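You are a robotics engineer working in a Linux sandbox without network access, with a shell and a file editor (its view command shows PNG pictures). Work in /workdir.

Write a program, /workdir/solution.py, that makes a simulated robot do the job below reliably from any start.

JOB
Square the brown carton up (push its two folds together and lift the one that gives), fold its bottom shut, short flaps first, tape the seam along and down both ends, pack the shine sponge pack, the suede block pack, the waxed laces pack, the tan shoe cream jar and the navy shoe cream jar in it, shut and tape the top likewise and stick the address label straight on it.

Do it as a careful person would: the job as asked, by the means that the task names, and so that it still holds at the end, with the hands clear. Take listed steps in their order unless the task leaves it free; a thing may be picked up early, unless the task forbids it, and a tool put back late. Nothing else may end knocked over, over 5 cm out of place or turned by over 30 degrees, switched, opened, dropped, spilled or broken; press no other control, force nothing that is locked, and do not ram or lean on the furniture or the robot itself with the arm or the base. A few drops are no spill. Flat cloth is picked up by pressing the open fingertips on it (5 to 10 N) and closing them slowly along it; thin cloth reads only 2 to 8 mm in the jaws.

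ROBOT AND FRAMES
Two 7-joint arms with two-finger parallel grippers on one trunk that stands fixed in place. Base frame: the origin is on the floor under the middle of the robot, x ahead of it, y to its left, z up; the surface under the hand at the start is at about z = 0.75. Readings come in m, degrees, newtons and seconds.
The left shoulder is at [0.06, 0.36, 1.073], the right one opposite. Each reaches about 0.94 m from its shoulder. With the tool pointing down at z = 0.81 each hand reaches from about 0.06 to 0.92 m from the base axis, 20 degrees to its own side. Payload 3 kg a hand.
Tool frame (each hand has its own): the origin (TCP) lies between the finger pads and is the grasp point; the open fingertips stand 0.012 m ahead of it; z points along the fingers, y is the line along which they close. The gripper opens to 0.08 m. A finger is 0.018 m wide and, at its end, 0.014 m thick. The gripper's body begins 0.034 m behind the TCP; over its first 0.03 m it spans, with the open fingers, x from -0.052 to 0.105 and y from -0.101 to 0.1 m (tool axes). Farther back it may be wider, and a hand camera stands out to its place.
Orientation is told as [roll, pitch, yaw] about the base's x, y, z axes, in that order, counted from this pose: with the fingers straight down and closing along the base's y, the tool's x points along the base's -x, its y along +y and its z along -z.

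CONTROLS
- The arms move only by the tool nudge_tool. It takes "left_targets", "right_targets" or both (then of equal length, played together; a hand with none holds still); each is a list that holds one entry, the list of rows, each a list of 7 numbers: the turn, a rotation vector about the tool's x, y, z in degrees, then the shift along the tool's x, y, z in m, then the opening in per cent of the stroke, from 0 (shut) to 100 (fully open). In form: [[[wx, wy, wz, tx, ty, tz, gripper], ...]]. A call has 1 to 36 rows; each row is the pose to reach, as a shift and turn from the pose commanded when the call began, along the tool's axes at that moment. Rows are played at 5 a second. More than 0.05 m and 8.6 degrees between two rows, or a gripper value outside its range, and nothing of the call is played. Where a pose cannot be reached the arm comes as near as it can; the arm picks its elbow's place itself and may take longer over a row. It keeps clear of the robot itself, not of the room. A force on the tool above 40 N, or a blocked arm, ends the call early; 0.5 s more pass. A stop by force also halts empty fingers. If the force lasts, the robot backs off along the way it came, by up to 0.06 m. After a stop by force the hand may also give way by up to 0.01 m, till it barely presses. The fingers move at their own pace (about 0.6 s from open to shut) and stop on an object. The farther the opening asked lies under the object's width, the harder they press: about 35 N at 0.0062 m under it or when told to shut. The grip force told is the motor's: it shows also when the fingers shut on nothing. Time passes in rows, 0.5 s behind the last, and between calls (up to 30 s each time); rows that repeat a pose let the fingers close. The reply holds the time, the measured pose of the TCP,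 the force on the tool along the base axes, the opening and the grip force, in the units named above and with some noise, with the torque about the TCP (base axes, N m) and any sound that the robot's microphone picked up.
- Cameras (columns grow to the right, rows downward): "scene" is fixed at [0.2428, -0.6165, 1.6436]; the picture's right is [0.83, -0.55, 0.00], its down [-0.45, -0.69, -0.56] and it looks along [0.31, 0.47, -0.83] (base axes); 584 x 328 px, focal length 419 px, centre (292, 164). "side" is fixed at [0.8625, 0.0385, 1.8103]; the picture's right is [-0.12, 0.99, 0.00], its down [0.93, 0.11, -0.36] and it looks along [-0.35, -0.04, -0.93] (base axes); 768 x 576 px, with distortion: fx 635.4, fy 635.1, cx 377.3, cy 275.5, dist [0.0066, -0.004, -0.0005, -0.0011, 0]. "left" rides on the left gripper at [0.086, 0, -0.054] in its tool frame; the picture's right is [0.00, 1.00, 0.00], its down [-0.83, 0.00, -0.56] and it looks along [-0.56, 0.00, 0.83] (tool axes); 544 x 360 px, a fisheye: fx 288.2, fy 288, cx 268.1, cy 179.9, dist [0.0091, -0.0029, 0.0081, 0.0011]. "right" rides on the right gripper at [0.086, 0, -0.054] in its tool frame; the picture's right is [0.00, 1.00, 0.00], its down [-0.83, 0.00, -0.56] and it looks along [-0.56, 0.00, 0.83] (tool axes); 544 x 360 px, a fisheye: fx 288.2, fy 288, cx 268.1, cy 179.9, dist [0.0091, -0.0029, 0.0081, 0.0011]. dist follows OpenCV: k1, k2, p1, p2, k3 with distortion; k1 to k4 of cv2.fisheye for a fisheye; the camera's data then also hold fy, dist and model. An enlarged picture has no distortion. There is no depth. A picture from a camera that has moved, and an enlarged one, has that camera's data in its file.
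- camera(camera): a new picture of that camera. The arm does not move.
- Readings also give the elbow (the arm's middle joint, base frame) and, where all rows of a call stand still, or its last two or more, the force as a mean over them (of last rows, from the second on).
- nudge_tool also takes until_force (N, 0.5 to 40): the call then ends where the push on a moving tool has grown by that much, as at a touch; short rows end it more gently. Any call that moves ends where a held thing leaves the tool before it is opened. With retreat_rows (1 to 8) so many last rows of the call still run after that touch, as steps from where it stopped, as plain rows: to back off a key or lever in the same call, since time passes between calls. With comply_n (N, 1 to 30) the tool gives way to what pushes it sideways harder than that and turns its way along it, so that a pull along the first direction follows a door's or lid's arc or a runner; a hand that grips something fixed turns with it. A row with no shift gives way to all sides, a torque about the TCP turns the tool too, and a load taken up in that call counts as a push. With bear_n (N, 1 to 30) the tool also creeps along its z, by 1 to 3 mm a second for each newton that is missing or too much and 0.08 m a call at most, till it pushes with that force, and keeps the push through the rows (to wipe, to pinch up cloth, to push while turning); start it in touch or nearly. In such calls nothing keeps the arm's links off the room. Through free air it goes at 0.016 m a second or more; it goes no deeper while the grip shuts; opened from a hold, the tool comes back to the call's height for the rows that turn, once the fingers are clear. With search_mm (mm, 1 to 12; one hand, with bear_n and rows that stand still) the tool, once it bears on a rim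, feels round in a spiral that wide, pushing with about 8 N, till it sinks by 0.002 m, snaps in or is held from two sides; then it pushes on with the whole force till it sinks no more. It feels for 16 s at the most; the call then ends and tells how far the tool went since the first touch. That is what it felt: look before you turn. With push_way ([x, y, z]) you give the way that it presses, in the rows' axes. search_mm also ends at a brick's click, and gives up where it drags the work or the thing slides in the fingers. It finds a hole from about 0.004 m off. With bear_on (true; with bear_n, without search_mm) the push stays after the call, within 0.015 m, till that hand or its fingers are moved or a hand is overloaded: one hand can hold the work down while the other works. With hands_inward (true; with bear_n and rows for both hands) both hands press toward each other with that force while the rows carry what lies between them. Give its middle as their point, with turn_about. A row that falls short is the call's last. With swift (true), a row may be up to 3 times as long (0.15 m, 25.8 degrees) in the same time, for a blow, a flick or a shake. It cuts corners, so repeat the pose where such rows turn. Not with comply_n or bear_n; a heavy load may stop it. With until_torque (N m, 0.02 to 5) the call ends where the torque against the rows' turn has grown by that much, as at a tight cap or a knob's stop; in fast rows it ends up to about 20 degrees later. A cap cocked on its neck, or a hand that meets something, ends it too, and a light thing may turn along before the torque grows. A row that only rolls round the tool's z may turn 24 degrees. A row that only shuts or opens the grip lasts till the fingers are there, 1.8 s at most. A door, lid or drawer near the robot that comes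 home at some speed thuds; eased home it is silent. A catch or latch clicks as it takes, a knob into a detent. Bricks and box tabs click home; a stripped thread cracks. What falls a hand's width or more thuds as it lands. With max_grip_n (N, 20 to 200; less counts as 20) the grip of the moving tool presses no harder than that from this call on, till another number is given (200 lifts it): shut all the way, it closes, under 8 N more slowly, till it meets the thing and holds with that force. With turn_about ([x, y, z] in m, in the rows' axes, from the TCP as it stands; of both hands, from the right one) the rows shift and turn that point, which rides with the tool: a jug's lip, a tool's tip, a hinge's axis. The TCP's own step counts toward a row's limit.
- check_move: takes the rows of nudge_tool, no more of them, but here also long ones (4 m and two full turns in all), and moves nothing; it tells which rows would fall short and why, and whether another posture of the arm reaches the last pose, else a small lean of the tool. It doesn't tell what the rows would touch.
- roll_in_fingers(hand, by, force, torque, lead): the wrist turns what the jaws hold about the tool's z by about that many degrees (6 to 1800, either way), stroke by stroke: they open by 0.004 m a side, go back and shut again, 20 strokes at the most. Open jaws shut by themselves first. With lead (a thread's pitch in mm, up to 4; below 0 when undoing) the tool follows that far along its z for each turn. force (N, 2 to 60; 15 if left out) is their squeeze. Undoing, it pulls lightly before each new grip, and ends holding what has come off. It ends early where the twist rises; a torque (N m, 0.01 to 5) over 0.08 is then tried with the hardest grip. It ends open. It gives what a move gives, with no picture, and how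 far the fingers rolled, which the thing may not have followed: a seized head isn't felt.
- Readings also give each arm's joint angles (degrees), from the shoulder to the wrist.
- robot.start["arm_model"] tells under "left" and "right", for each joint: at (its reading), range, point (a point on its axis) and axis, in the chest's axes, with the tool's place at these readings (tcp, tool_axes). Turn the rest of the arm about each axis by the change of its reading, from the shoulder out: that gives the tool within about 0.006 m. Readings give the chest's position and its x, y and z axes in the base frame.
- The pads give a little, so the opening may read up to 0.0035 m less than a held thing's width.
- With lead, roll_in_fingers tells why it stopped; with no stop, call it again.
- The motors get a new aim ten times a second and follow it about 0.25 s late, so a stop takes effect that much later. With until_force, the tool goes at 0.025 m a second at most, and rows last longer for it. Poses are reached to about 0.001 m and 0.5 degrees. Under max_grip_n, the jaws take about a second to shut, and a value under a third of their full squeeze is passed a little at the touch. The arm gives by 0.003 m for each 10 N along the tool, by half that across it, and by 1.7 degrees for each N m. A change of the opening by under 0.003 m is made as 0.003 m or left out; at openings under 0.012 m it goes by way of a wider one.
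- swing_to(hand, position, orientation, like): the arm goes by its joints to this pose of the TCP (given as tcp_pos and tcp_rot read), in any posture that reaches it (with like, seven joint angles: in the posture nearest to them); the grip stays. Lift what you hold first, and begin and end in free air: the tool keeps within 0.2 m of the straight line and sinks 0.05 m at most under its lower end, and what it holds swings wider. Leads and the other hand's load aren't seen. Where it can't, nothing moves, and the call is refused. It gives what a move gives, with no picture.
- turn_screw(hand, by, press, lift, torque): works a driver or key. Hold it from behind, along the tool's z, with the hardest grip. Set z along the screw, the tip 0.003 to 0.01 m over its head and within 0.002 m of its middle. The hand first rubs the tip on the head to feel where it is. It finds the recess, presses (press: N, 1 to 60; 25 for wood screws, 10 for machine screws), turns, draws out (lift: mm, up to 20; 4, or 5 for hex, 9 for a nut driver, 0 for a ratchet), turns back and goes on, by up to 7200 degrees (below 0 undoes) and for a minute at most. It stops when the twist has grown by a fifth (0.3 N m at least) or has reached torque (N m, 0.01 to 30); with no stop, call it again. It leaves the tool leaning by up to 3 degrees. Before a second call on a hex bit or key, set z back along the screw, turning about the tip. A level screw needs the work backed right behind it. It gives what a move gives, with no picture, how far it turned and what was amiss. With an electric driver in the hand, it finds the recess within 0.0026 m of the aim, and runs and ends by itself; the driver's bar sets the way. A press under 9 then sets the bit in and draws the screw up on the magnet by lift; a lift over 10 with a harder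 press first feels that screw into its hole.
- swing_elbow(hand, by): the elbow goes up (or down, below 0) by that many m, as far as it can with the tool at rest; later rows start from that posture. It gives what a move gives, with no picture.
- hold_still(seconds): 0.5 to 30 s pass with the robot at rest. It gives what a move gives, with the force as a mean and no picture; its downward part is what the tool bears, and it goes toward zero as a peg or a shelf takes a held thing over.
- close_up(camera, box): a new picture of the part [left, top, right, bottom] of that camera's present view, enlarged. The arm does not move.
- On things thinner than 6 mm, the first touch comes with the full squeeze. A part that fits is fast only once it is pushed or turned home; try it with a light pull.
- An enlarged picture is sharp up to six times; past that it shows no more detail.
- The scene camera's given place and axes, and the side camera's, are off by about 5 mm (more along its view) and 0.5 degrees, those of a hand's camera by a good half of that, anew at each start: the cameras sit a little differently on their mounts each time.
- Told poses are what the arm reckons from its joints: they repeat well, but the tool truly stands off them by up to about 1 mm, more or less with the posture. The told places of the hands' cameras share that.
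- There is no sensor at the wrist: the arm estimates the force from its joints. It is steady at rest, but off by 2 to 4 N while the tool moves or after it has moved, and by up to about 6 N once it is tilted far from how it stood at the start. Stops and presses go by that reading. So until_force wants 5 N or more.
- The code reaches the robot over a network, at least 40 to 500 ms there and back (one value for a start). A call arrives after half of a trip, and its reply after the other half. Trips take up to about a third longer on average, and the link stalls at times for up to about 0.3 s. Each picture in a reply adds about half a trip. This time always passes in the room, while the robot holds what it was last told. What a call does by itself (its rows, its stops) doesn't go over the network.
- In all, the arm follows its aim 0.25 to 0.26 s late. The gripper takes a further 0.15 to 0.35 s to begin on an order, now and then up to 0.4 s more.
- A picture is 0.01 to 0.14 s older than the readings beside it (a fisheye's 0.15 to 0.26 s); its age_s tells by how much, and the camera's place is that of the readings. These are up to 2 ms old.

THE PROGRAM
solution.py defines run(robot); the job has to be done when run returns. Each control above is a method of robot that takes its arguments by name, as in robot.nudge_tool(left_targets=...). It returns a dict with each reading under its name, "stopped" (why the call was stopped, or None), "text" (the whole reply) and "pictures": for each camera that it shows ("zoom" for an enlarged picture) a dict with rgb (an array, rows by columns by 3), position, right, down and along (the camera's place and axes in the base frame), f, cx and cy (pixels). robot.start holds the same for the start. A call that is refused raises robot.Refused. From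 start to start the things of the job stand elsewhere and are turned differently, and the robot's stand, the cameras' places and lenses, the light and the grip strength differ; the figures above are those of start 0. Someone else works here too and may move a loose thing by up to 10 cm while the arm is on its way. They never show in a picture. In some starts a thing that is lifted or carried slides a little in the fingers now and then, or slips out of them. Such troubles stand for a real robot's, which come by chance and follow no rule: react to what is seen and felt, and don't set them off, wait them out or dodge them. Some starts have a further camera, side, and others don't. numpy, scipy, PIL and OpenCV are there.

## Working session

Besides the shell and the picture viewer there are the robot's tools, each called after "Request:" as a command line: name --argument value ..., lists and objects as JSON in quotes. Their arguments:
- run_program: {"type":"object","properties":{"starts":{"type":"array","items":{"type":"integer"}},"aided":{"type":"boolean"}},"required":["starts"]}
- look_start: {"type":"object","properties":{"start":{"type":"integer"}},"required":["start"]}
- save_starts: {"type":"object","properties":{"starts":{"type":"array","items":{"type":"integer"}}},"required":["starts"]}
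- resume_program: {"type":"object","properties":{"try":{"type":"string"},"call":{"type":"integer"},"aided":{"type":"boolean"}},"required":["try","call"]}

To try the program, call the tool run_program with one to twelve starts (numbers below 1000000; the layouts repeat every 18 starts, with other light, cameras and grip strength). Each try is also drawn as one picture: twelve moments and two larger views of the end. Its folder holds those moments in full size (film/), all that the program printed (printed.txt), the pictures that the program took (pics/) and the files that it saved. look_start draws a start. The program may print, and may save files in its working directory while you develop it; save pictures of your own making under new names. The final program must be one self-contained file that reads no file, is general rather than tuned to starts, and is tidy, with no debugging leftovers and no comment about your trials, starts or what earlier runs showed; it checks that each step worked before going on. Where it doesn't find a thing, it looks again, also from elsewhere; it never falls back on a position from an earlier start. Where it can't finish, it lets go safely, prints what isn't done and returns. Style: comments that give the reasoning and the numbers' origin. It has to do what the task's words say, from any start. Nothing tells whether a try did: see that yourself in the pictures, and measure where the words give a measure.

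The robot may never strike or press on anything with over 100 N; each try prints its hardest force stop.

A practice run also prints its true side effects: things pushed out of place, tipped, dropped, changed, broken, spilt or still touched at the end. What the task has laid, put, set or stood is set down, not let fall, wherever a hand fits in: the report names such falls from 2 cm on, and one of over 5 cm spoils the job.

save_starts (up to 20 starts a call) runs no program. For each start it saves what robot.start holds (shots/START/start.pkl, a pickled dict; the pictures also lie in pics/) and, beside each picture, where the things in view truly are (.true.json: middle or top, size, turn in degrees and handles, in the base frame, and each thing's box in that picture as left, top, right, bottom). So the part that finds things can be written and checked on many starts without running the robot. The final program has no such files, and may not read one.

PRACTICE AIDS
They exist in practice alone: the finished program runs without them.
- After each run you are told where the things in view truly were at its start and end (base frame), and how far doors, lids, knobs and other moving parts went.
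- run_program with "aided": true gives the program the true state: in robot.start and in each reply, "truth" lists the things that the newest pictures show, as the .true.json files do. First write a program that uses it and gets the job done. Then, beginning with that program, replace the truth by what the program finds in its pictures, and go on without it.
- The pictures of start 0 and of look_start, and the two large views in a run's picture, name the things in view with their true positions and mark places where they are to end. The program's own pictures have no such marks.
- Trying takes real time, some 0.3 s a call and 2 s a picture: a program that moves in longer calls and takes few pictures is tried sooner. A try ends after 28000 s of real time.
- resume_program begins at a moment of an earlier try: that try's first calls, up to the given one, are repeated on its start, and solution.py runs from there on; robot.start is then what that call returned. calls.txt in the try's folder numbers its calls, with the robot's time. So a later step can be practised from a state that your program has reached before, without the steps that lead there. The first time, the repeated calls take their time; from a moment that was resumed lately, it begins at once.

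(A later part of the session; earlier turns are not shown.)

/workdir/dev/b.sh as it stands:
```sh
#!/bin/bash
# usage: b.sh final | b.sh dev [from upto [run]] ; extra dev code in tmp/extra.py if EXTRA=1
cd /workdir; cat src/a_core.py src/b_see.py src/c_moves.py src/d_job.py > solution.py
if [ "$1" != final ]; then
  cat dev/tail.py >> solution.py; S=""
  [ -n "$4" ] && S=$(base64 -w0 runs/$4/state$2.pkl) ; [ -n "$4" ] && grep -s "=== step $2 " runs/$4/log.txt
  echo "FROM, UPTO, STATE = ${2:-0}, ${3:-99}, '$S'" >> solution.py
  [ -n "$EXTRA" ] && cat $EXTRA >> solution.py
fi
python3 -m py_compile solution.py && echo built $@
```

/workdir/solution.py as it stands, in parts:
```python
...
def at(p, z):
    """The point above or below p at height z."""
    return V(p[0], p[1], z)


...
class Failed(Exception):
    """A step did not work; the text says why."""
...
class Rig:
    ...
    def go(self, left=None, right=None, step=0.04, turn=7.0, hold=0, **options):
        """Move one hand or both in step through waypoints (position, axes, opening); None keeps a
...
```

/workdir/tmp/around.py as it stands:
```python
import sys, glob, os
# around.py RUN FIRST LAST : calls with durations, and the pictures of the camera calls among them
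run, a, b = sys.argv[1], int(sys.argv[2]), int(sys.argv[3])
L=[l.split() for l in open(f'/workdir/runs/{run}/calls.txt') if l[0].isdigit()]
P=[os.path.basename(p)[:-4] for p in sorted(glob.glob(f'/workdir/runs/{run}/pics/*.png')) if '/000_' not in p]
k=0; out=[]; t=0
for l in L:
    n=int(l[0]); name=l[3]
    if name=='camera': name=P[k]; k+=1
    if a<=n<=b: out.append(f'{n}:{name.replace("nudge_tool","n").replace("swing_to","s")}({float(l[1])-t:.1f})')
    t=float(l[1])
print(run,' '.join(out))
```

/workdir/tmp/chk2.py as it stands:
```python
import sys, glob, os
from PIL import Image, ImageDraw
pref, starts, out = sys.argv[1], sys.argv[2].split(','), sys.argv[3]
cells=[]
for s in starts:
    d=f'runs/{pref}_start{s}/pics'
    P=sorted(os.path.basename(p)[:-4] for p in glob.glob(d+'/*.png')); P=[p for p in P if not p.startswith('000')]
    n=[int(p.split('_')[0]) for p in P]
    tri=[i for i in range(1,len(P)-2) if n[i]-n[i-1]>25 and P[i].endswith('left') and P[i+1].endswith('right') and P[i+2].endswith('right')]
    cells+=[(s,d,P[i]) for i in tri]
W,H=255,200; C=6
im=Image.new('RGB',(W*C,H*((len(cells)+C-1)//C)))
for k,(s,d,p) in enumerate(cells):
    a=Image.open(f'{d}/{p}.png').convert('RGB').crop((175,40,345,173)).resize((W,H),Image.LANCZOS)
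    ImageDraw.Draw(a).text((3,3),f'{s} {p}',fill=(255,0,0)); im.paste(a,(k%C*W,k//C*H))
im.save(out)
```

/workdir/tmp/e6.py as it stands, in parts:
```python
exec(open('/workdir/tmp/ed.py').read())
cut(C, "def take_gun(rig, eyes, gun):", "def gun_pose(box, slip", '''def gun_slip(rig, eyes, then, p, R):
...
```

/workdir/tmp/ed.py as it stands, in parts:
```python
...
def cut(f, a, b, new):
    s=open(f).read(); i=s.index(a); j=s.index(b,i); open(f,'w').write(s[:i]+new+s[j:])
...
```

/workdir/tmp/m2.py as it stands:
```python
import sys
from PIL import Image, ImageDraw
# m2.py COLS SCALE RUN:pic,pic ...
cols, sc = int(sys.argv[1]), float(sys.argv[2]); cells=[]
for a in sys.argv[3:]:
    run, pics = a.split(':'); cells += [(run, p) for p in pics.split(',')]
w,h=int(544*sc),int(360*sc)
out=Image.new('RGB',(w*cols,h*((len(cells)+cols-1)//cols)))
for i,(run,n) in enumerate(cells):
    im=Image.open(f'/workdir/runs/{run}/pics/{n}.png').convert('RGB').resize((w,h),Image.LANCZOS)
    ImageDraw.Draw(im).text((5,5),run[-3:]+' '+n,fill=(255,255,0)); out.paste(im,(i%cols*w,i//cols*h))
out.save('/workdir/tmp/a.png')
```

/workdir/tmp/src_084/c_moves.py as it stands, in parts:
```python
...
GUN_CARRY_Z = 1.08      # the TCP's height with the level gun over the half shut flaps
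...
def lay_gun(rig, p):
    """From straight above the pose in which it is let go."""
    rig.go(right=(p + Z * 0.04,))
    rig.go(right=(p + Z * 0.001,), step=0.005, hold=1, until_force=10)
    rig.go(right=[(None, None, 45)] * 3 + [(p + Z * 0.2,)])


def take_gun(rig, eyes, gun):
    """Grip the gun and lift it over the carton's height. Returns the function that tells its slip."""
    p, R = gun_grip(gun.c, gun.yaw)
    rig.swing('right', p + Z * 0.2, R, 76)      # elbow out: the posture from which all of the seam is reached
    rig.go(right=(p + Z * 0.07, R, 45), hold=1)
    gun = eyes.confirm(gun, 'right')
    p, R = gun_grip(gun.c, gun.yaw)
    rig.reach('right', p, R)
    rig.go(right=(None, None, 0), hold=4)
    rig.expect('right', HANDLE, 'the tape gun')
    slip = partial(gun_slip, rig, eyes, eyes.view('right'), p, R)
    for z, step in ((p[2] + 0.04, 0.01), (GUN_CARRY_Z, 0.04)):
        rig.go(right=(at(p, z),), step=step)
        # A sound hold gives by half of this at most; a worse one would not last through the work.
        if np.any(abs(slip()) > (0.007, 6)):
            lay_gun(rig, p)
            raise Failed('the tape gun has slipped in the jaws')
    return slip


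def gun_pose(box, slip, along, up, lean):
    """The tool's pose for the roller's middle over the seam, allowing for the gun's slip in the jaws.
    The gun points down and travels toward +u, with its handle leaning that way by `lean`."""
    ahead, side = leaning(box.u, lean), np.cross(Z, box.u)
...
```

View /workdir/tmp/a.png

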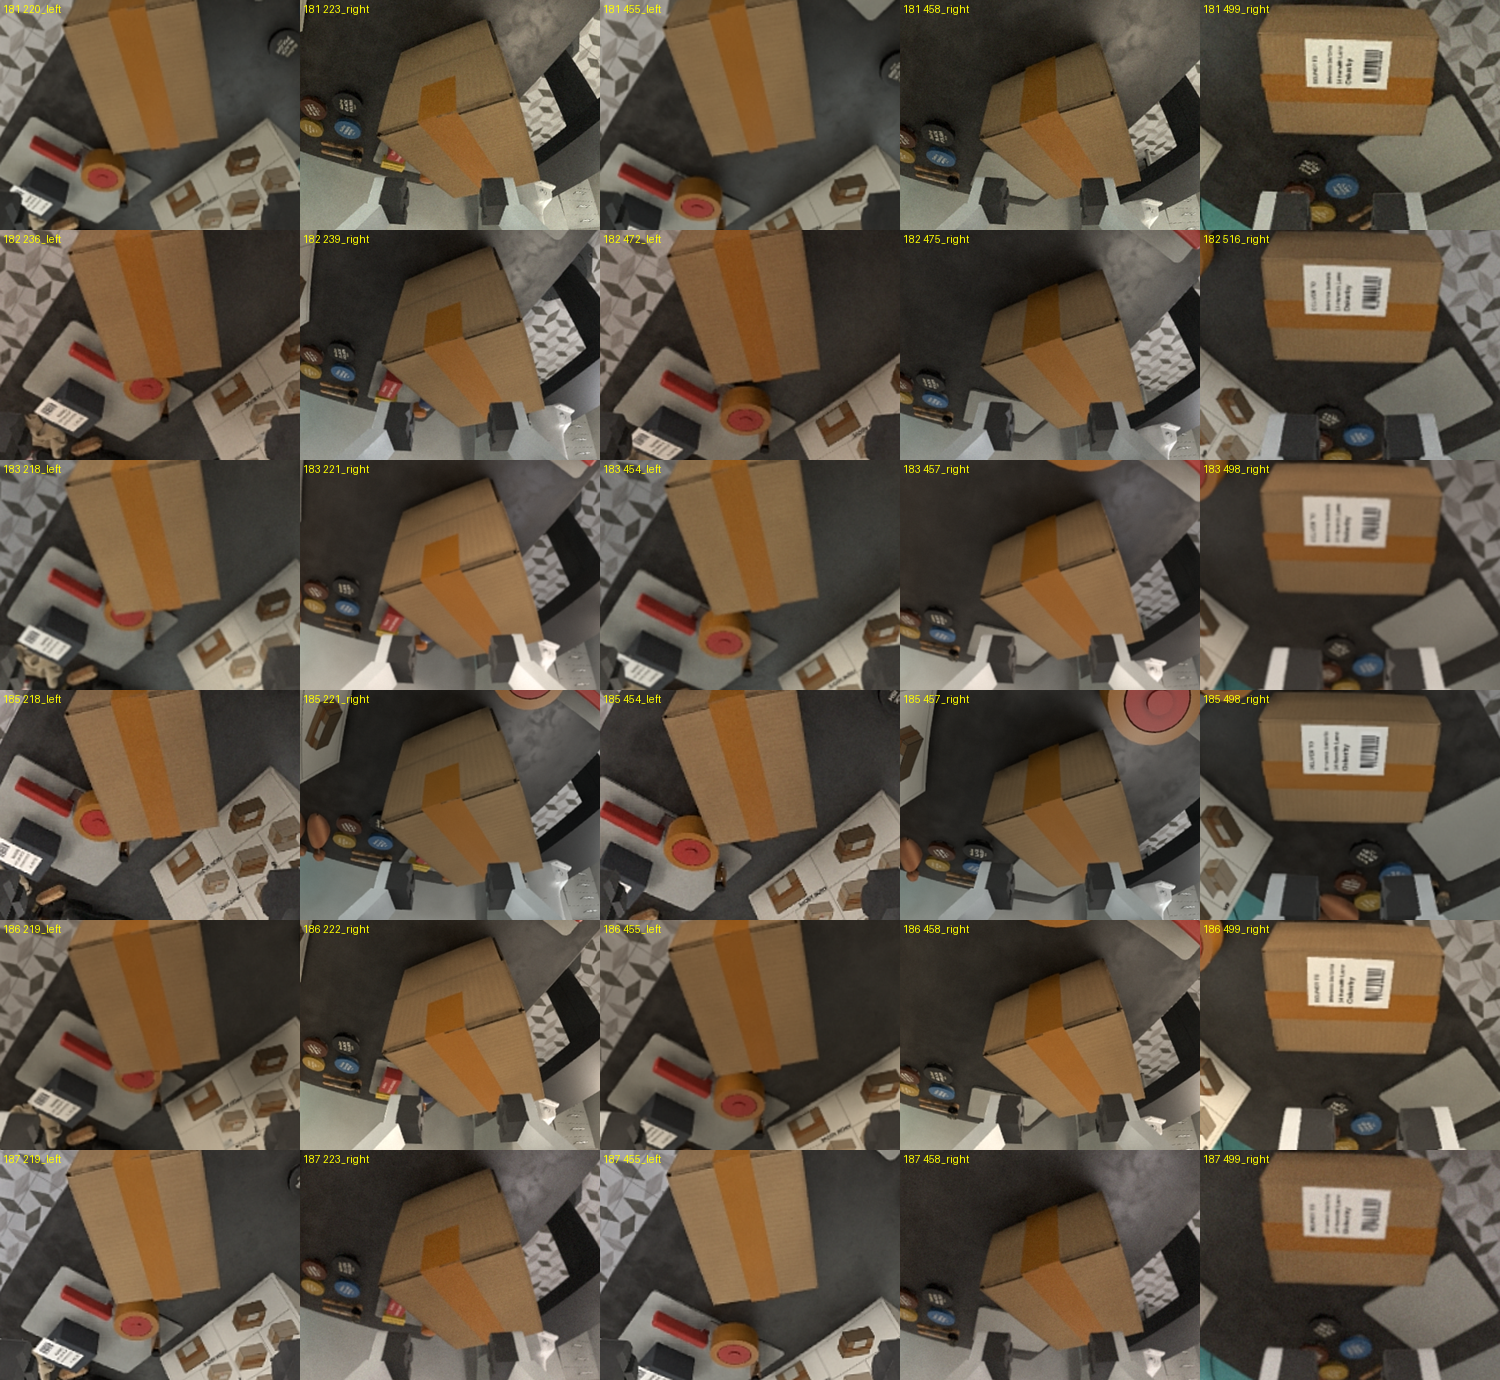

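View /workdir/tmp/b.png

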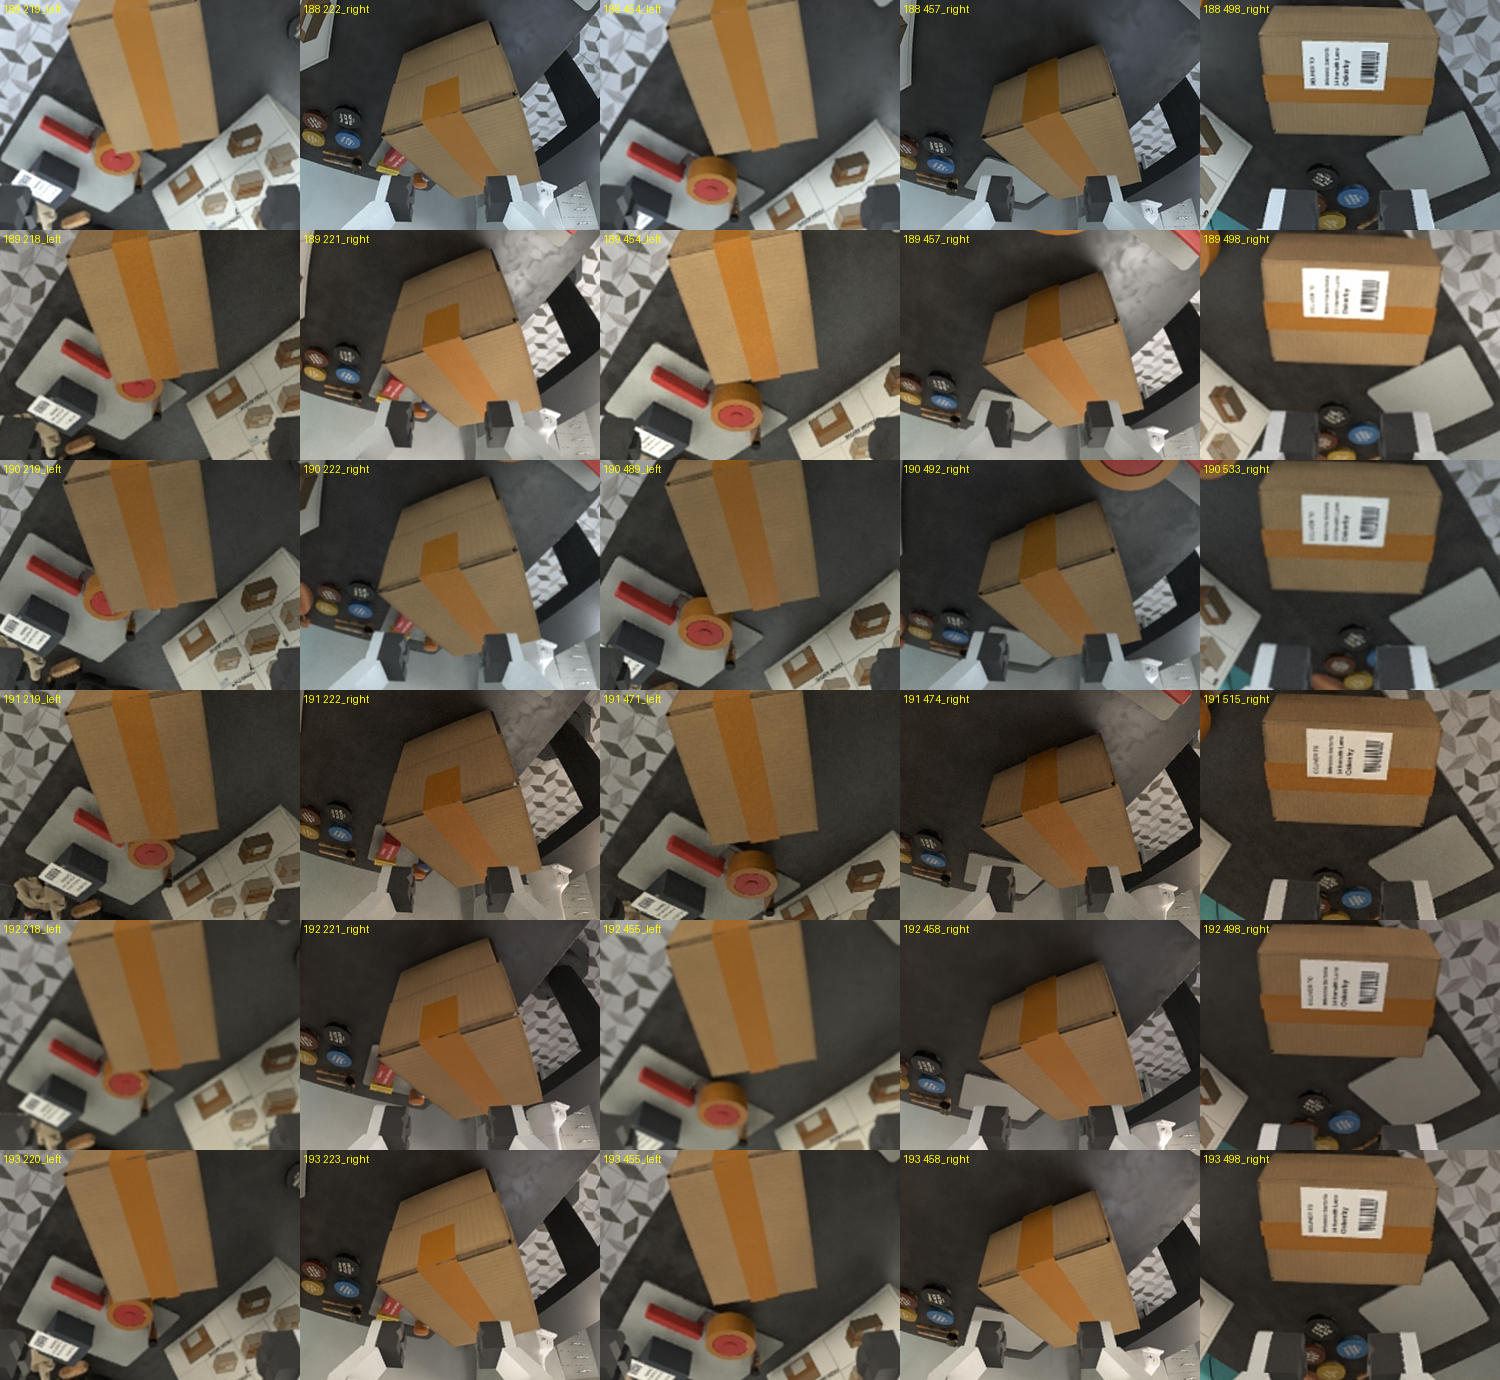

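```bash
cd /workdir; python3 tmp/chk2.py 084 181,182,183,185,186,187,188,189,190,191,192,193 tmp/b.png; python3 tmp/around.py 084_start190 292 345; python3 tmp/around.py 084_start191 244 270; python3 tmp/around.py 084_start193 276 312;  python3 tmp/around.py 084_start182 24 50
```

```text
084_start190 292:s(4.4) 293:340_left(0.5) 294:s(2.8) 295:n(1.6) 296:343_left(0.4) 297:n(2.6) 298:s(1.7) 299:s(1.4) 300:347_left(0.4) 301:348_right(0.5) 302:s(1.8) 303:s(3.0) 304:352_left(0.4) 305:s(2.8) 306:354_left(0.4) 307:s(3.1) 308:356_left(0.4) 309:s(3.9) 310:n(1.6) 311:359_left(0.4) 312:n(3.0) 313:n(2.5) 314:n(1.2) 315:n(2.5) 316:n(2.7) 317:s(1.5) 318:s(1.4) 319:367_left(0.4) 320:368_right(0.5) 321:s(2.5) 322:s(2.9) 323:372_left(0.5) 324:s(2.8) 325:374_left(0.4) 326:s(3.1) 327:376_left(0.4) 328:s(4.0) 329:n(1.5) 330:379_left(0.5) 331:n(2.9) 332:n(2.6) 333:n(1.3) 334:n(5.2) 335:384_left(0.4) 336:n(2.2) 337:n(3.2) 338:n(1.7) 339:n(1.3) 340:n(1.6) 341:390_left(0.4) 342:s(3.6) 343:s(1.5) 344:394_left(0.4) 345:395_right(0.5)
084_start191 244:s(2.3) 245:290_left(0.5) 246:s(1.6) 247:n(1.8) 248:293_left(0.5) 249:n(2.8) 250:s(2.2) 251:s(2.6) 252:297_left(0.5) 253:298_right(0.5) 254:s(3.1) 255:s(3.0) 256:301_left(0.5) 257:s(2.8) 258:303_left(0.5) 259:s(3.1) 260:305_left(0.5) 261:s(4.9) 262:n(2.5) 263:309_left(0.5) 264:n(3.1) 265:n(2.4) 266:n(1.4) 267:n(3.1) 268:314_left(0.5) 269:n(2.5) 270:n(3.4)
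084_start193 276:s(3.9) 277:324_left(0.5) 278:s(3.1) 279:n(1.7) 280:327_left(0.5) 281:n(3.2) 282:n(2.4) 283:n(1.6) 284:n(5.2) 285:332_left(0.6) 286:n(2.3) 287:n(4.3) 288:n(1.7) 289:n(1.4) 290:n(1.7) 291:339_left(0.5) 292:s(4.7) 293:341_left(0.5) 294:s(3.0) 295:n(1.7) 296:344_left(0.5) 297:n(3.2) 298:n(2.9) 299:n(1.4) 300:n(5.3) 301:349_left(0.5) 302:n(2.4) 303:n(3.2) 304:n(1.9) 305:n(1.4) 306:n(1.7) 307:356_left(0.5) 308:s(4.0) 309:s(2.3) 310:359_left(0.5) 311:360_right(0.7) 312:s(2.5)
084_start182 24:s(6.0) 25:s(1.9) 26:s(2.7) 27:035_left(0.7) 28:037_right(0.8) 29:s(3.0) 30:s(2.3) 31:n(2.0) 32:042_left(0.7) 33:043_right(0.9) 34:n(1.9) 35:n(2.6) 36:n(1.6) 37:n(1.5) 38:s(2.8) 39:s(2.5) 40:053_left(0.7) 41:054_right(0.8) 42:s(2.7) 43:s(2.2) 44:n(1.8) 45:059_left(0.8) 46:060_right(0.9) 47:n(3.0) 48:n(3.4) 49:n(2.0) 50:n(3.9)
```

View /workdir/tmp/b.png

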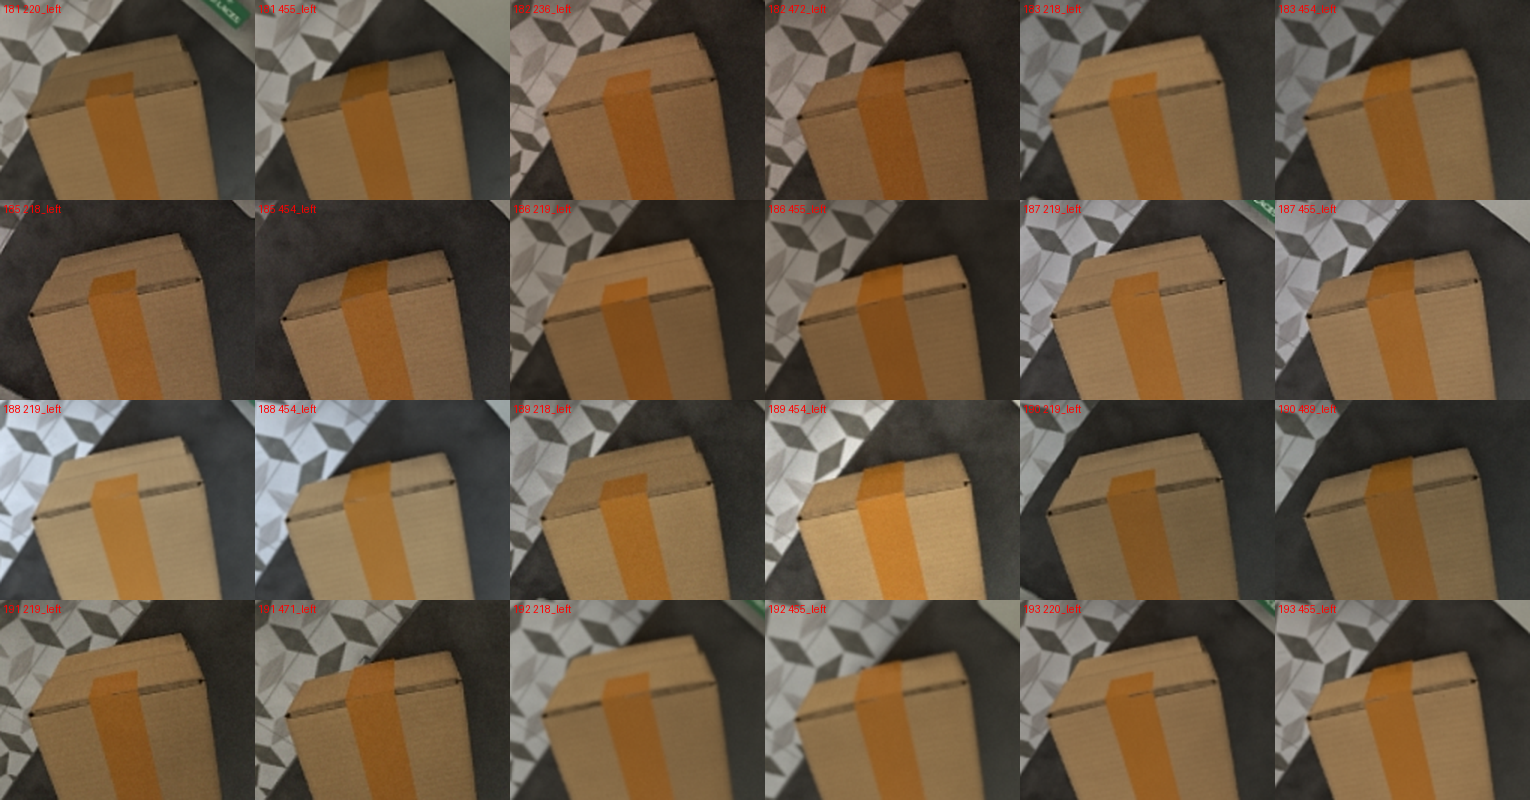

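```bash
cd /workdir; python3 tmp/m2.py 4 0.7 084_start190:340_left,343_left,359_left,374_left 084_start191:290_left,293_left,303_left,309_left 084_start193:339_left,356_left 084_start182:037_right,054_right
```

```text
(no output)
```

View /workdir/tmp/a.png

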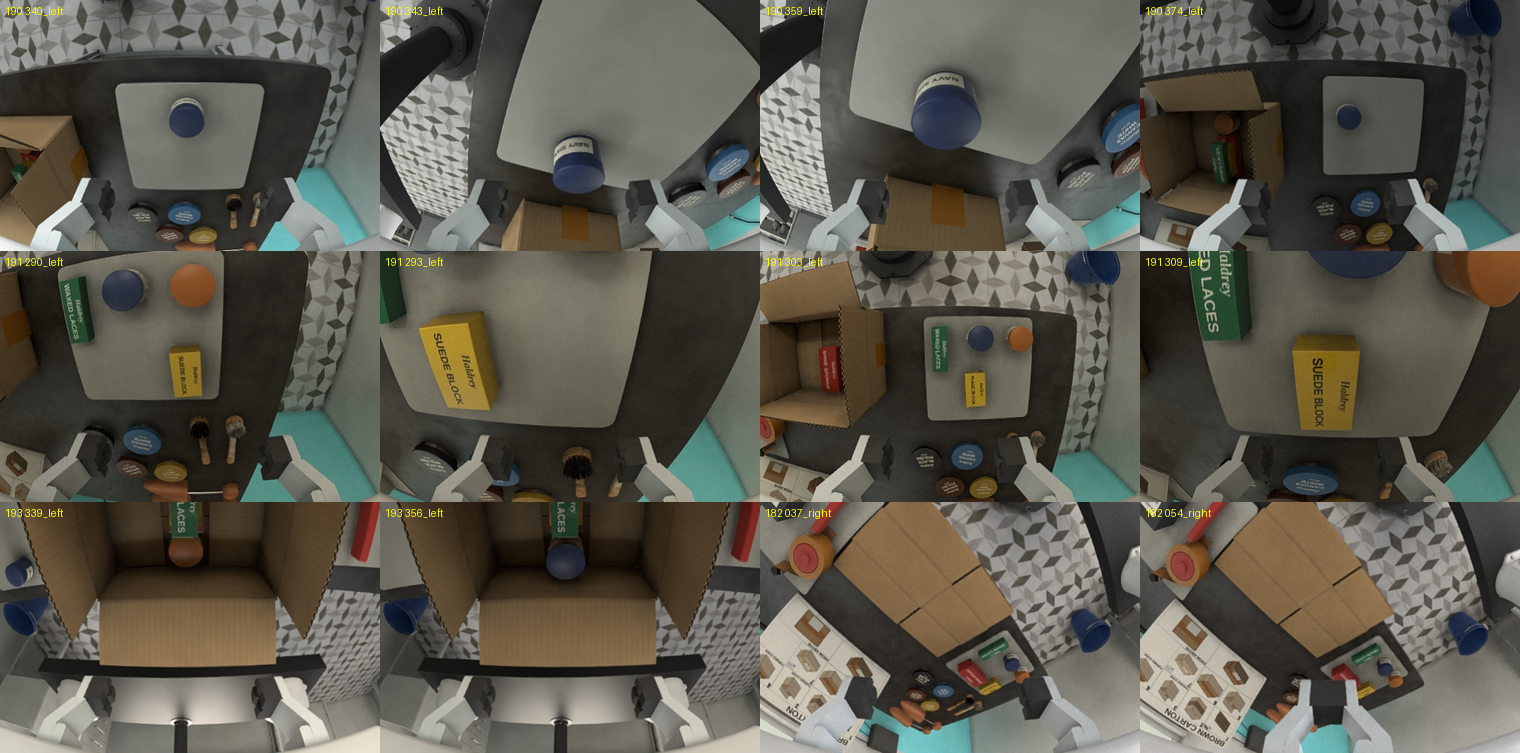

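```bash
cd /workdir; cat > tmp/e7.py <<'EOF'
exec(open('/workdir/tmp/ed.py').read())
cut(C, "    for z, step in ((p[2] + 0.04, 0.01), (GUN_CARRY_Z, 0.04)):", "    return slip\n", '''    try:
        for z, step in ((p[2] + 0.04, 0.01), (GUN_CARRY_Z, 0.04)):
            rig.go(right=(at(p, z),), step=step)
            # A sound hold gives by half of this at most; a worse one would not last through the work.
            if np.any(abs(slip()) > (0.007, 6)):
                raise Failed('the tape gun has slipped in the jaws')
    except Dropped:
        raise
    except Failed:
        lay_gun(rig, p)
        raise
''')
EOF
python3 tmp/e7.py; sed -n '/^def take_gun(/,/^def gun_pose/p' src/c_moves.py; dev/b.sh final; python3 dev/dry2.py all 2>&1 | cut -c1-22 | tr '\n' ';'; cp solution.py tmp/solution_085.py; rm -rf tmp/src_085; cp -r src tmp/src_085; grep -nE "open\(|truth|print\(|pickle|start [0-9]|run [0-9]" solution.py
```

```text
def take_gun(rig, eyes, gun):
    """Grip the gun and lift it over the carton's height. Returns the function that tells its slip."""
    p, R = gun_grip(gun.c, gun.yaw)
    rig.swing('right', p + Z * 0.2, R, 76)      # elbow out: the posture from which all of the seam is reached
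    rig.go(right=(p + Z * 0.07, R, 45), hold=1)
    gun = eyes.confirm(gun, 'right')
    p, R = gun_grip(gun.c, gun.yaw)
    rig.reach('right', p, R)
    rig.go(right=(None, None, 0), hold=4)
    rig.expect('right', HANDLE, 'the tape gun')
    slip = partial(gun_slip, rig, eyes, eyes.view('right'), p, R)
    try:
        for z, step in ((p[2] + 0.04, 0.01), (GUN_CARRY_Z, 0.04)):
            rig.go(right=(at(p, z),), step=step)
            # A sound hold gives by half of this at most; a worse one would not last through the work.
            if np.any(abs(slip()) > (0.007, 6)):
                raise Failed('the tape gun has slipped in the jaws')
    except Dropped:
        raise
    except Failed:
        lay_gun(rig, p)
        raise
    return slip


def gun_pose(box, slip, along, up, lean):
built final
 0 t=929 n=398 y=-0.04; 1 t=930 n=399 y=-0.04; 2 t=926 n=398 y=0.017; 3 t=926 n=397 y=-0.04; 4 t=930 n=398 y=-0.04; 5 t=924 n=396 y=0.026; 6 t=924 n=397 y=-0.03; 7 t=928 n=398 y=-0.04; 8 t=930 n=398 y=-0.04; 9 t=926 n=397 y=-0.03;10 t=928 n=398 y=-0.04;11 t=926 n=397 y=0.017;12 t=927 n=397 y=-0.04;13 t=929 n=398 y=-0.04;14 t=926 n=397 y=-0.04;15 t=929 n=398 y=-0.04;16 t=924 n=397 y=-0.04;17 t=927 n=398 y=-0.04;963:def carry_open(rig, eyes, box, to, to_yaw, square_at=None):
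1623:    def place_open(self, c, yaw):
1629:                     lambda: carry_open(self.rig, self.eyes, self.box, c, yaw, None if square() else self.lane),
1635:        self.place_open(self.work_place + heading(WORK_YAW) * 0.009 * (self.box.rest[1] < -30), WORK_YAW)
1758:                self.place_open(self.spare_place, 0)
1773:                self.place_open(self.fill_place, 0)
1821:        print(f'Stopped, as {why}. Not done: {", ".join(what for what, _ in steps)}.')
1828:        print(f'The hands are not parked, as {why}.')
```

Request:
run_program --starts '[194,195,196,197,198,199,200,201,202,203,204,205]'

```text
start 194: the program ran to its end; ended at 938 s after 445 calls; force stops 0; side effects: none; picture: runs/085_start194/film.png
truly, at the start (base frame, m): shine sponge pack middle [0.755, 0.224, 0.777], turned -94.0 degrees; brown carton inside top [0.694, 0.013, 0.838], turned -96.0 degrees; suede block pack middle [0.752, 0.329, 0.772], turned 2.0 degrees; waxed laces pack middle [0.65, 0.183, 0.77], turned -1.0 degrees; tan shoe cream jar middle [0.632, 0.341, 0.779], turned -91.0 degrees; navy shoe cream jar middle [0.631, 0.261, 0.779], turned -91.0 degrees; address label middle [0.683, -0.507, 0.834], turned -91.0 degrees; brown carton back bottom flap middle [0.627, -0.15, 0.762], turned to 0.0 degrees (shut 90.0, open 0.0); brown carton right bottom flap middle [0.627, -0.186, 0.755], turned to -0.0 degrees (shut 90.0, open 0.0); brown carton back wall middle [0.72, -0.161, 0.762], turned to 178.0 degrees (shut 90.0, open 0.0); brown carton front bottom flap middle [0.645, 0.018, 0.752], turned to 0.0 degrees (shut 90.0, open 0.0); brown carton left bottom flap middle [0.653, 0.053, 0.759], turned to 0.0 degrees (shut 90.0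, open 0.0); red tape gun middle [0.758, -0.35, 0.788], turned -1.0 degrees; brown carton back top flap middle [0.813, -0.171, 0.762], turned to 0.0 degrees (shut 90.0, open 0.0); brown carton left wall middle [0.742, 0.043, 0.759], turned to 2.0 degrees (shut 90.0, open 0.0)
truly, at the end (base frame, m): brown carton middle [0.705, 0.028, 0.802], turned -40.0 degrees; shine sponge pack middle [0.672, -0.016, 0.771], turned 50.0 degrees; brown carton inside top [0.649, -0.039, 0.758], turned -40.0 degrees; suede block pack middle [0.672, -0.015, 0.802], turned 50.0 degrees; waxed laces pack middle [0.672, -0.016, 0.826], turned -130.0 degrees; tan shoe cream jar middle [0.621, -0.076, 0.773], turned -153.0 degrees; navy shoe cream jar middle [0.621, -0.076, 0.813], turned -153.0 degrees; address label middle [0.633, -0.078, 0.855], turned -131.0 degrees; label feeder middle [0.709, -0.507, 0.796], turned -91.0 degrees; red tape gun middle [0.759, -0.321, 0.788], turned 0.0 degrees; tape gun board middle [0.758, -0.435, 0.754], turned -91.0 degrees; order board middle [0.698, 0.265, 0.754], turned -91.0 degrees
truly, parts that move: brown carton back bottom flap turns from 90 (shut) to 0 (open) degrees: 0 at the start, -3.3 to 90.3 on the way, 90 at the end; brown carton right bottom flap turns from 90 (shut) to 0 (open) degrees: -0 at the start, -0 to 149.9 on the way, 89.8 at the end; brown carton back wall turns from 90 (shut) to 0 (open) degrees: 178 at the start, 45 to 178 on the way, 91.1 at the end; brown carton front bottom flap turns from 90 (shut) to 0 (open) degrees: 0 at the start, 0 to 90.3 on the way, 90 at the end; brown carton left bottom flap turns from 90 (shut) to 0 (open) degrees: 0 at the start, 0 to 146.8 on the way, 89.7 at the end; brown carton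 back top flap turns from 90 (shut) to 0 (open) degrees: 0 at the start, -84.5 to 90.3 on the way, 90.2 at the end; brown carton left wall turns from 90 (shut) to 0 (open) degrees: 2 at the start, 2 to 135 on the way, 88.9 at the end; brown carton left top flap turns from 90 (shut) to 0 (open) degrees: 0 at the start, -0.3 to 148.5 on the way, 90 at the end

start 195: the program ran to its end; ended at 977 s after 445 calls; force stops 0; side effects: none; picture: runs/085_start195/film.png
truly, at the start (base frame, m): brown carton middle [0.668, 0.012, 0.752], turned -102.0 degrees; shine sponge pack middle [0.664, 0.245, 0.777], turned -93.0 degrees; brown carton inside top [0.625, 0.022, 0.838], turned -102.0 degrees; suede block pack middle [0.658, 0.35, 0.772], turned 3.0 degrees; waxed laces pack middle [0.559, 0.201, 0.77], turned 0.0 degrees; tan shoe cream jar middle [0.538, 0.359, 0.779], turned -90.0 degrees; navy shoe cream jar middle [0.539, 0.279, 0.779], turned -90.0 degrees; address label middle [0.585, -0.507, 0.834], turned -92.0 degrees; order board middle [0.606, 0.284, 0.754], turned -90.0 degrees; brown carton back bottom flap middle [0.541, -0.134, 0.762], turned to 0.0 degrees (shut 90.0, open 0.0); brown carton back wall middle [0.633, -0.154, 0.762], turned to 178.0 degrees (shut 90.0, open 0.0); brown carton left bottom flap middle [0.588, 0.066, 0.759], turned to 0.0 degrees (shut 90.0, open 0.0); canvas white lid middle [0.8, 0.26, 0.764], turned -105.0 degrees; black polish dauber middle [0.812, 0.38, 0.764], turned 10.0 degrees; canvas white tin middle [0.8, 0.26, 0.758], turned -105.0 degrees; brown carton front bottom flap middle [0.577, 0.032, 0.752], turned to 0.0 degrees (shut 90.0, open 0.0)
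truly, at the end (base frame, m): brown carton middle [0.634, 0.027, 0.802], turned -40.0 degrees; shine sponge pack middle [0.602, -0.016, 0.771], turned 50.0 degrees; suede block pack middle [0.602, -0.016, 0.802], turned 49.0 degrees; waxed laces pack middle [0.602, -0.017, 0.826], turned -131.0 degrees; tan shoe cream jar middle [0.552, -0.075, 0.773], turned -153.0 degrees; navy shoe cream jar middle [0.551, -0.075, 0.813], turned -153.0 degrees; address label middle [0.561, -0.078, 0.855], turned -131.0 degrees; label feeder middle [0.611, -0.508, 0.796], turned -92.0 degrees; red tape gun middle [0.667, -0.326, 0.788], turned -2.0 degrees; tape gun board middle [0.662, -0.437, 0.754], turned -92.0 degrees; order board middle [0.606, 0.284, 0.754], turned -90.0 degrees; brown carton right top flap middle [0.638, -0.091, 0.848], turned to 91.1 degrees (shut 90.0, open 0.0); white-bristled dauber middle [0.813, 0.44, 0.764], turned 5.0 degrees; brown carton back top flap middle [0.551, -0.074, 0.853], turned to 90.3 degrees (shut 90.0, open 0.0); black polish dauber middle [0.812, 0.38, 0.764], turned 10.0 degrees
truly, parts that move: brown carton back bottom flap turns from 90 (shut) to 0 (open) degrees: 0 at the start, -3.3 to 90.3 on the way, 90 at the end; brown carton back wall turns from 90 (shut) to 0 (open) degrees: 178 at the start, 45 to 178 on the way, 90.7 at the end; brown carton left bottom flap turns from 90 (shut) to 0 (open) degrees: 0 at the start, -0.8 to 149.5 on the way, 89.7 at the end; brown carton front bottom flap turns from 90 (shut) to 0 (open) degrees: 0 at the start, 0 to 90.3 on the way, 90 at the end; brown carton left wall turns from 90 (shut) to 0 (open) degrees: 2 at the start, 2 to 135 on the way, 89.3 at the end; brown carton left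 top flap turns from 90 (shut) to 0 (open) degrees: 0 at the start, -0.3 to 147.3 on the way, 90 at the end; brown carton back top flap turns from 90 (shut) to 0 (open) degrees: 0 at the start, -84.3 to 90.4 on the way, 90.3 at the end; brown carton right wall turns from 90 (shut) to 0 (open) degrees: 2 at the start, 2 to 135 on the way, 89.3 at the end

start 196: the program ran to its end; ended at 950 s after 445 calls; force stops 0; side effects: none; picture: runs/085_start196/film.png
truly, at the start (base frame, m): brown carton middle [0.678, -0.051, 0.752], turned -93.0 degrees; shine sponge pack middle [0.762, 0.186, 0.777], turned -89.0 degrees; brown carton inside top [0.633, -0.048, 0.838], turned -93.0 degrees; suede block pack middle [0.749, 0.29, 0.772], turned 7.0 degrees; waxed laces pack middle [0.66, 0.135, 0.77], turned 4.0 degrees; tan shoe cream jar middle [0.629, 0.291, 0.779], turned -86.0 degrees; navy shoe cream jar middle [0.635, 0.211, 0.779], turned -86.0 degrees; address label middle [0.724, -0.565, 0.834], turned -93.0 degrees; brown carton back bottom flap middle [0.574, -0.215, 0.762], turned to 0.0 degrees (shut 90.0, open 0.0); brown carton right bottom flap middle [0.576, -0.25, 0.755], turned to -0.0 degrees (shut 90.0, open 0.0); brown carton back wall middle [0.668, -0.221, 0.762], turned to 178.0 degrees (shut 90.0, open 0.0); brown carton right wall middle [0.666, -0.256, 0.755], turned to 2.0 degrees (shut 90.0, open 0.0); order board middle [0.702, 0.221, 0.754], turned -86.0 degrees; brown carton back top flap middle [0.762, -0.226, 0.762], turned to 0.0 degrees (shut 90.0, open 0.0); brown carton front bottom flap middle [0.584, -0.046, 0.752], turned to 0.0 degrees (shut 90.0, open 0.0); brown carton left bottom flap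 middle [0.59, -0.011, 0.759], turned to 0.0 degrees (shut 90.0, open 0.0)
truly, at the end (base frame, m): brown carton middle [0.717, 0.024, 0.802], turned -40.0 degrees; shine sponge pack middle [0.682, -0.02, 0.771], turned 50.0 degrees; brown carton inside top [0.661, -0.042, 0.758], turned -40.0 degrees; suede block pack middle [0.682, -0.021, 0.802], turned 50.0 degrees; waxed laces pack middle [0.682, -0.02, 0.826], turned -130.0 degrees; tan shoe cream jar middle [0.631, -0.081, 0.773], turned -149.0 degrees; navy shoe cream jar middle [0.631, -0.081, 0.813], turned -148.0 degrees; address label middle [0.643, -0.08, 0.855], turned -131.0 degrees; label feeder middle [0.75, -0.566, 0.796], turned -92.0 degrees; red tape gun middle [0.809, -0.384, 0.788], turned -2.0 degrees; order board middle [0.699, 0.227, 0.754], turned -88.0 degrees; brown carton back top flap middle [0.636, -0.079, 0.853], turned to 90.2 degrees (shut 90.0, open 0.0)
truly, parts that move: brown carton back bottom flap turns from 90 (shut) to 0 (open) degrees: 0 at the start, -3.2 to 90.3 on the way, 90 at the end; brown carton right bottom flap turns from 90 (shut) to 0 (open) degrees: -0 at the start, -0.4 to 150.9 on the way, 89.7 at the end; brown carton back wall turns from 90 (shut) to 0 (open) degrees: 178 at the start, 45 to 178 on the way, 91.6 at the end; brown carton right wall turns from 90 (shut) to 0 (open) degrees: 2 at the start, 2 to 135 on the way, 88.4 at the end; brown carton back top flap turns from 90 (shut) to 0 (open) degrees: 0 at the start, -84.6 to 90.4 on the way, 90.2 at the end; brown carton front bottom flap turns from 90 (shut) to 0 (open) degrees: 0 at the start, 0 to 90.3 on the way, 90 at the end; brown carton left bottom flap turns from 90 (shut) to 0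 (open) degrees: 0 at the start, -0.6 to 147.9 on the way, 89.7 at the end; brown carton left wall turns from 90 (shut) to 0 (open) degrees: 2 at the start, 2 to 135 on the way, 88.4 at the end

start 197: the program ran to its end; ended at 1187 s after 445 calls; force stops 0; side effects: none; picture: runs/085_start197/film.png
truly, at the start (base frame, m): brown carton middle [0.601, 0.006, 0.752], turned -97.0 degrees; shine sponge pack middle [0.605, 0.24, 0.777], turned -93.0 degrees; brown carton inside top [0.557, 0.011, 0.838], turned -97.0 degrees; suede block pack middle [0.6, 0.345, 0.772], turned 3.0 degrees; waxed laces pack middle [0.5, 0.197, 0.77], turned 0.0 degrees; tan shoe cream jar middle [0.48, 0.355, 0.779], turned -90.0 degrees; navy shoe cream jar middle [0.48, 0.275, 0.779], turned -90.0 degrees; address label middle [0.601, -0.52, 0.834], turned -89.0 degrees; order board middle [0.548, 0.28, 0.754], turned -90.0 degrees; canvas white lid middle [0.75, 0.26, 0.764], turned -105.0 degrees; black polish dauber middle [0.762, 0.38, 0.764], turned 10.0 degrees; canvas white tin middle [0.75, 0.26, 0.758], turned -105.0 degrees; white-bristled dauber middle [0.763, 0.44, 0.764], turned 5.0 degrees; brown carton back top flap middle [0.675, -0.174, 0.762], turned to 0.0 degrees (shut 90.0, open 0.0); brown carton back wall middle [0.581, -0.163, 0.762], turned to 178.0 degrees (shut 90.0, open 0.0); black polish lid middle [0.76, 0.16, 0.764], turned -80.0 degrees
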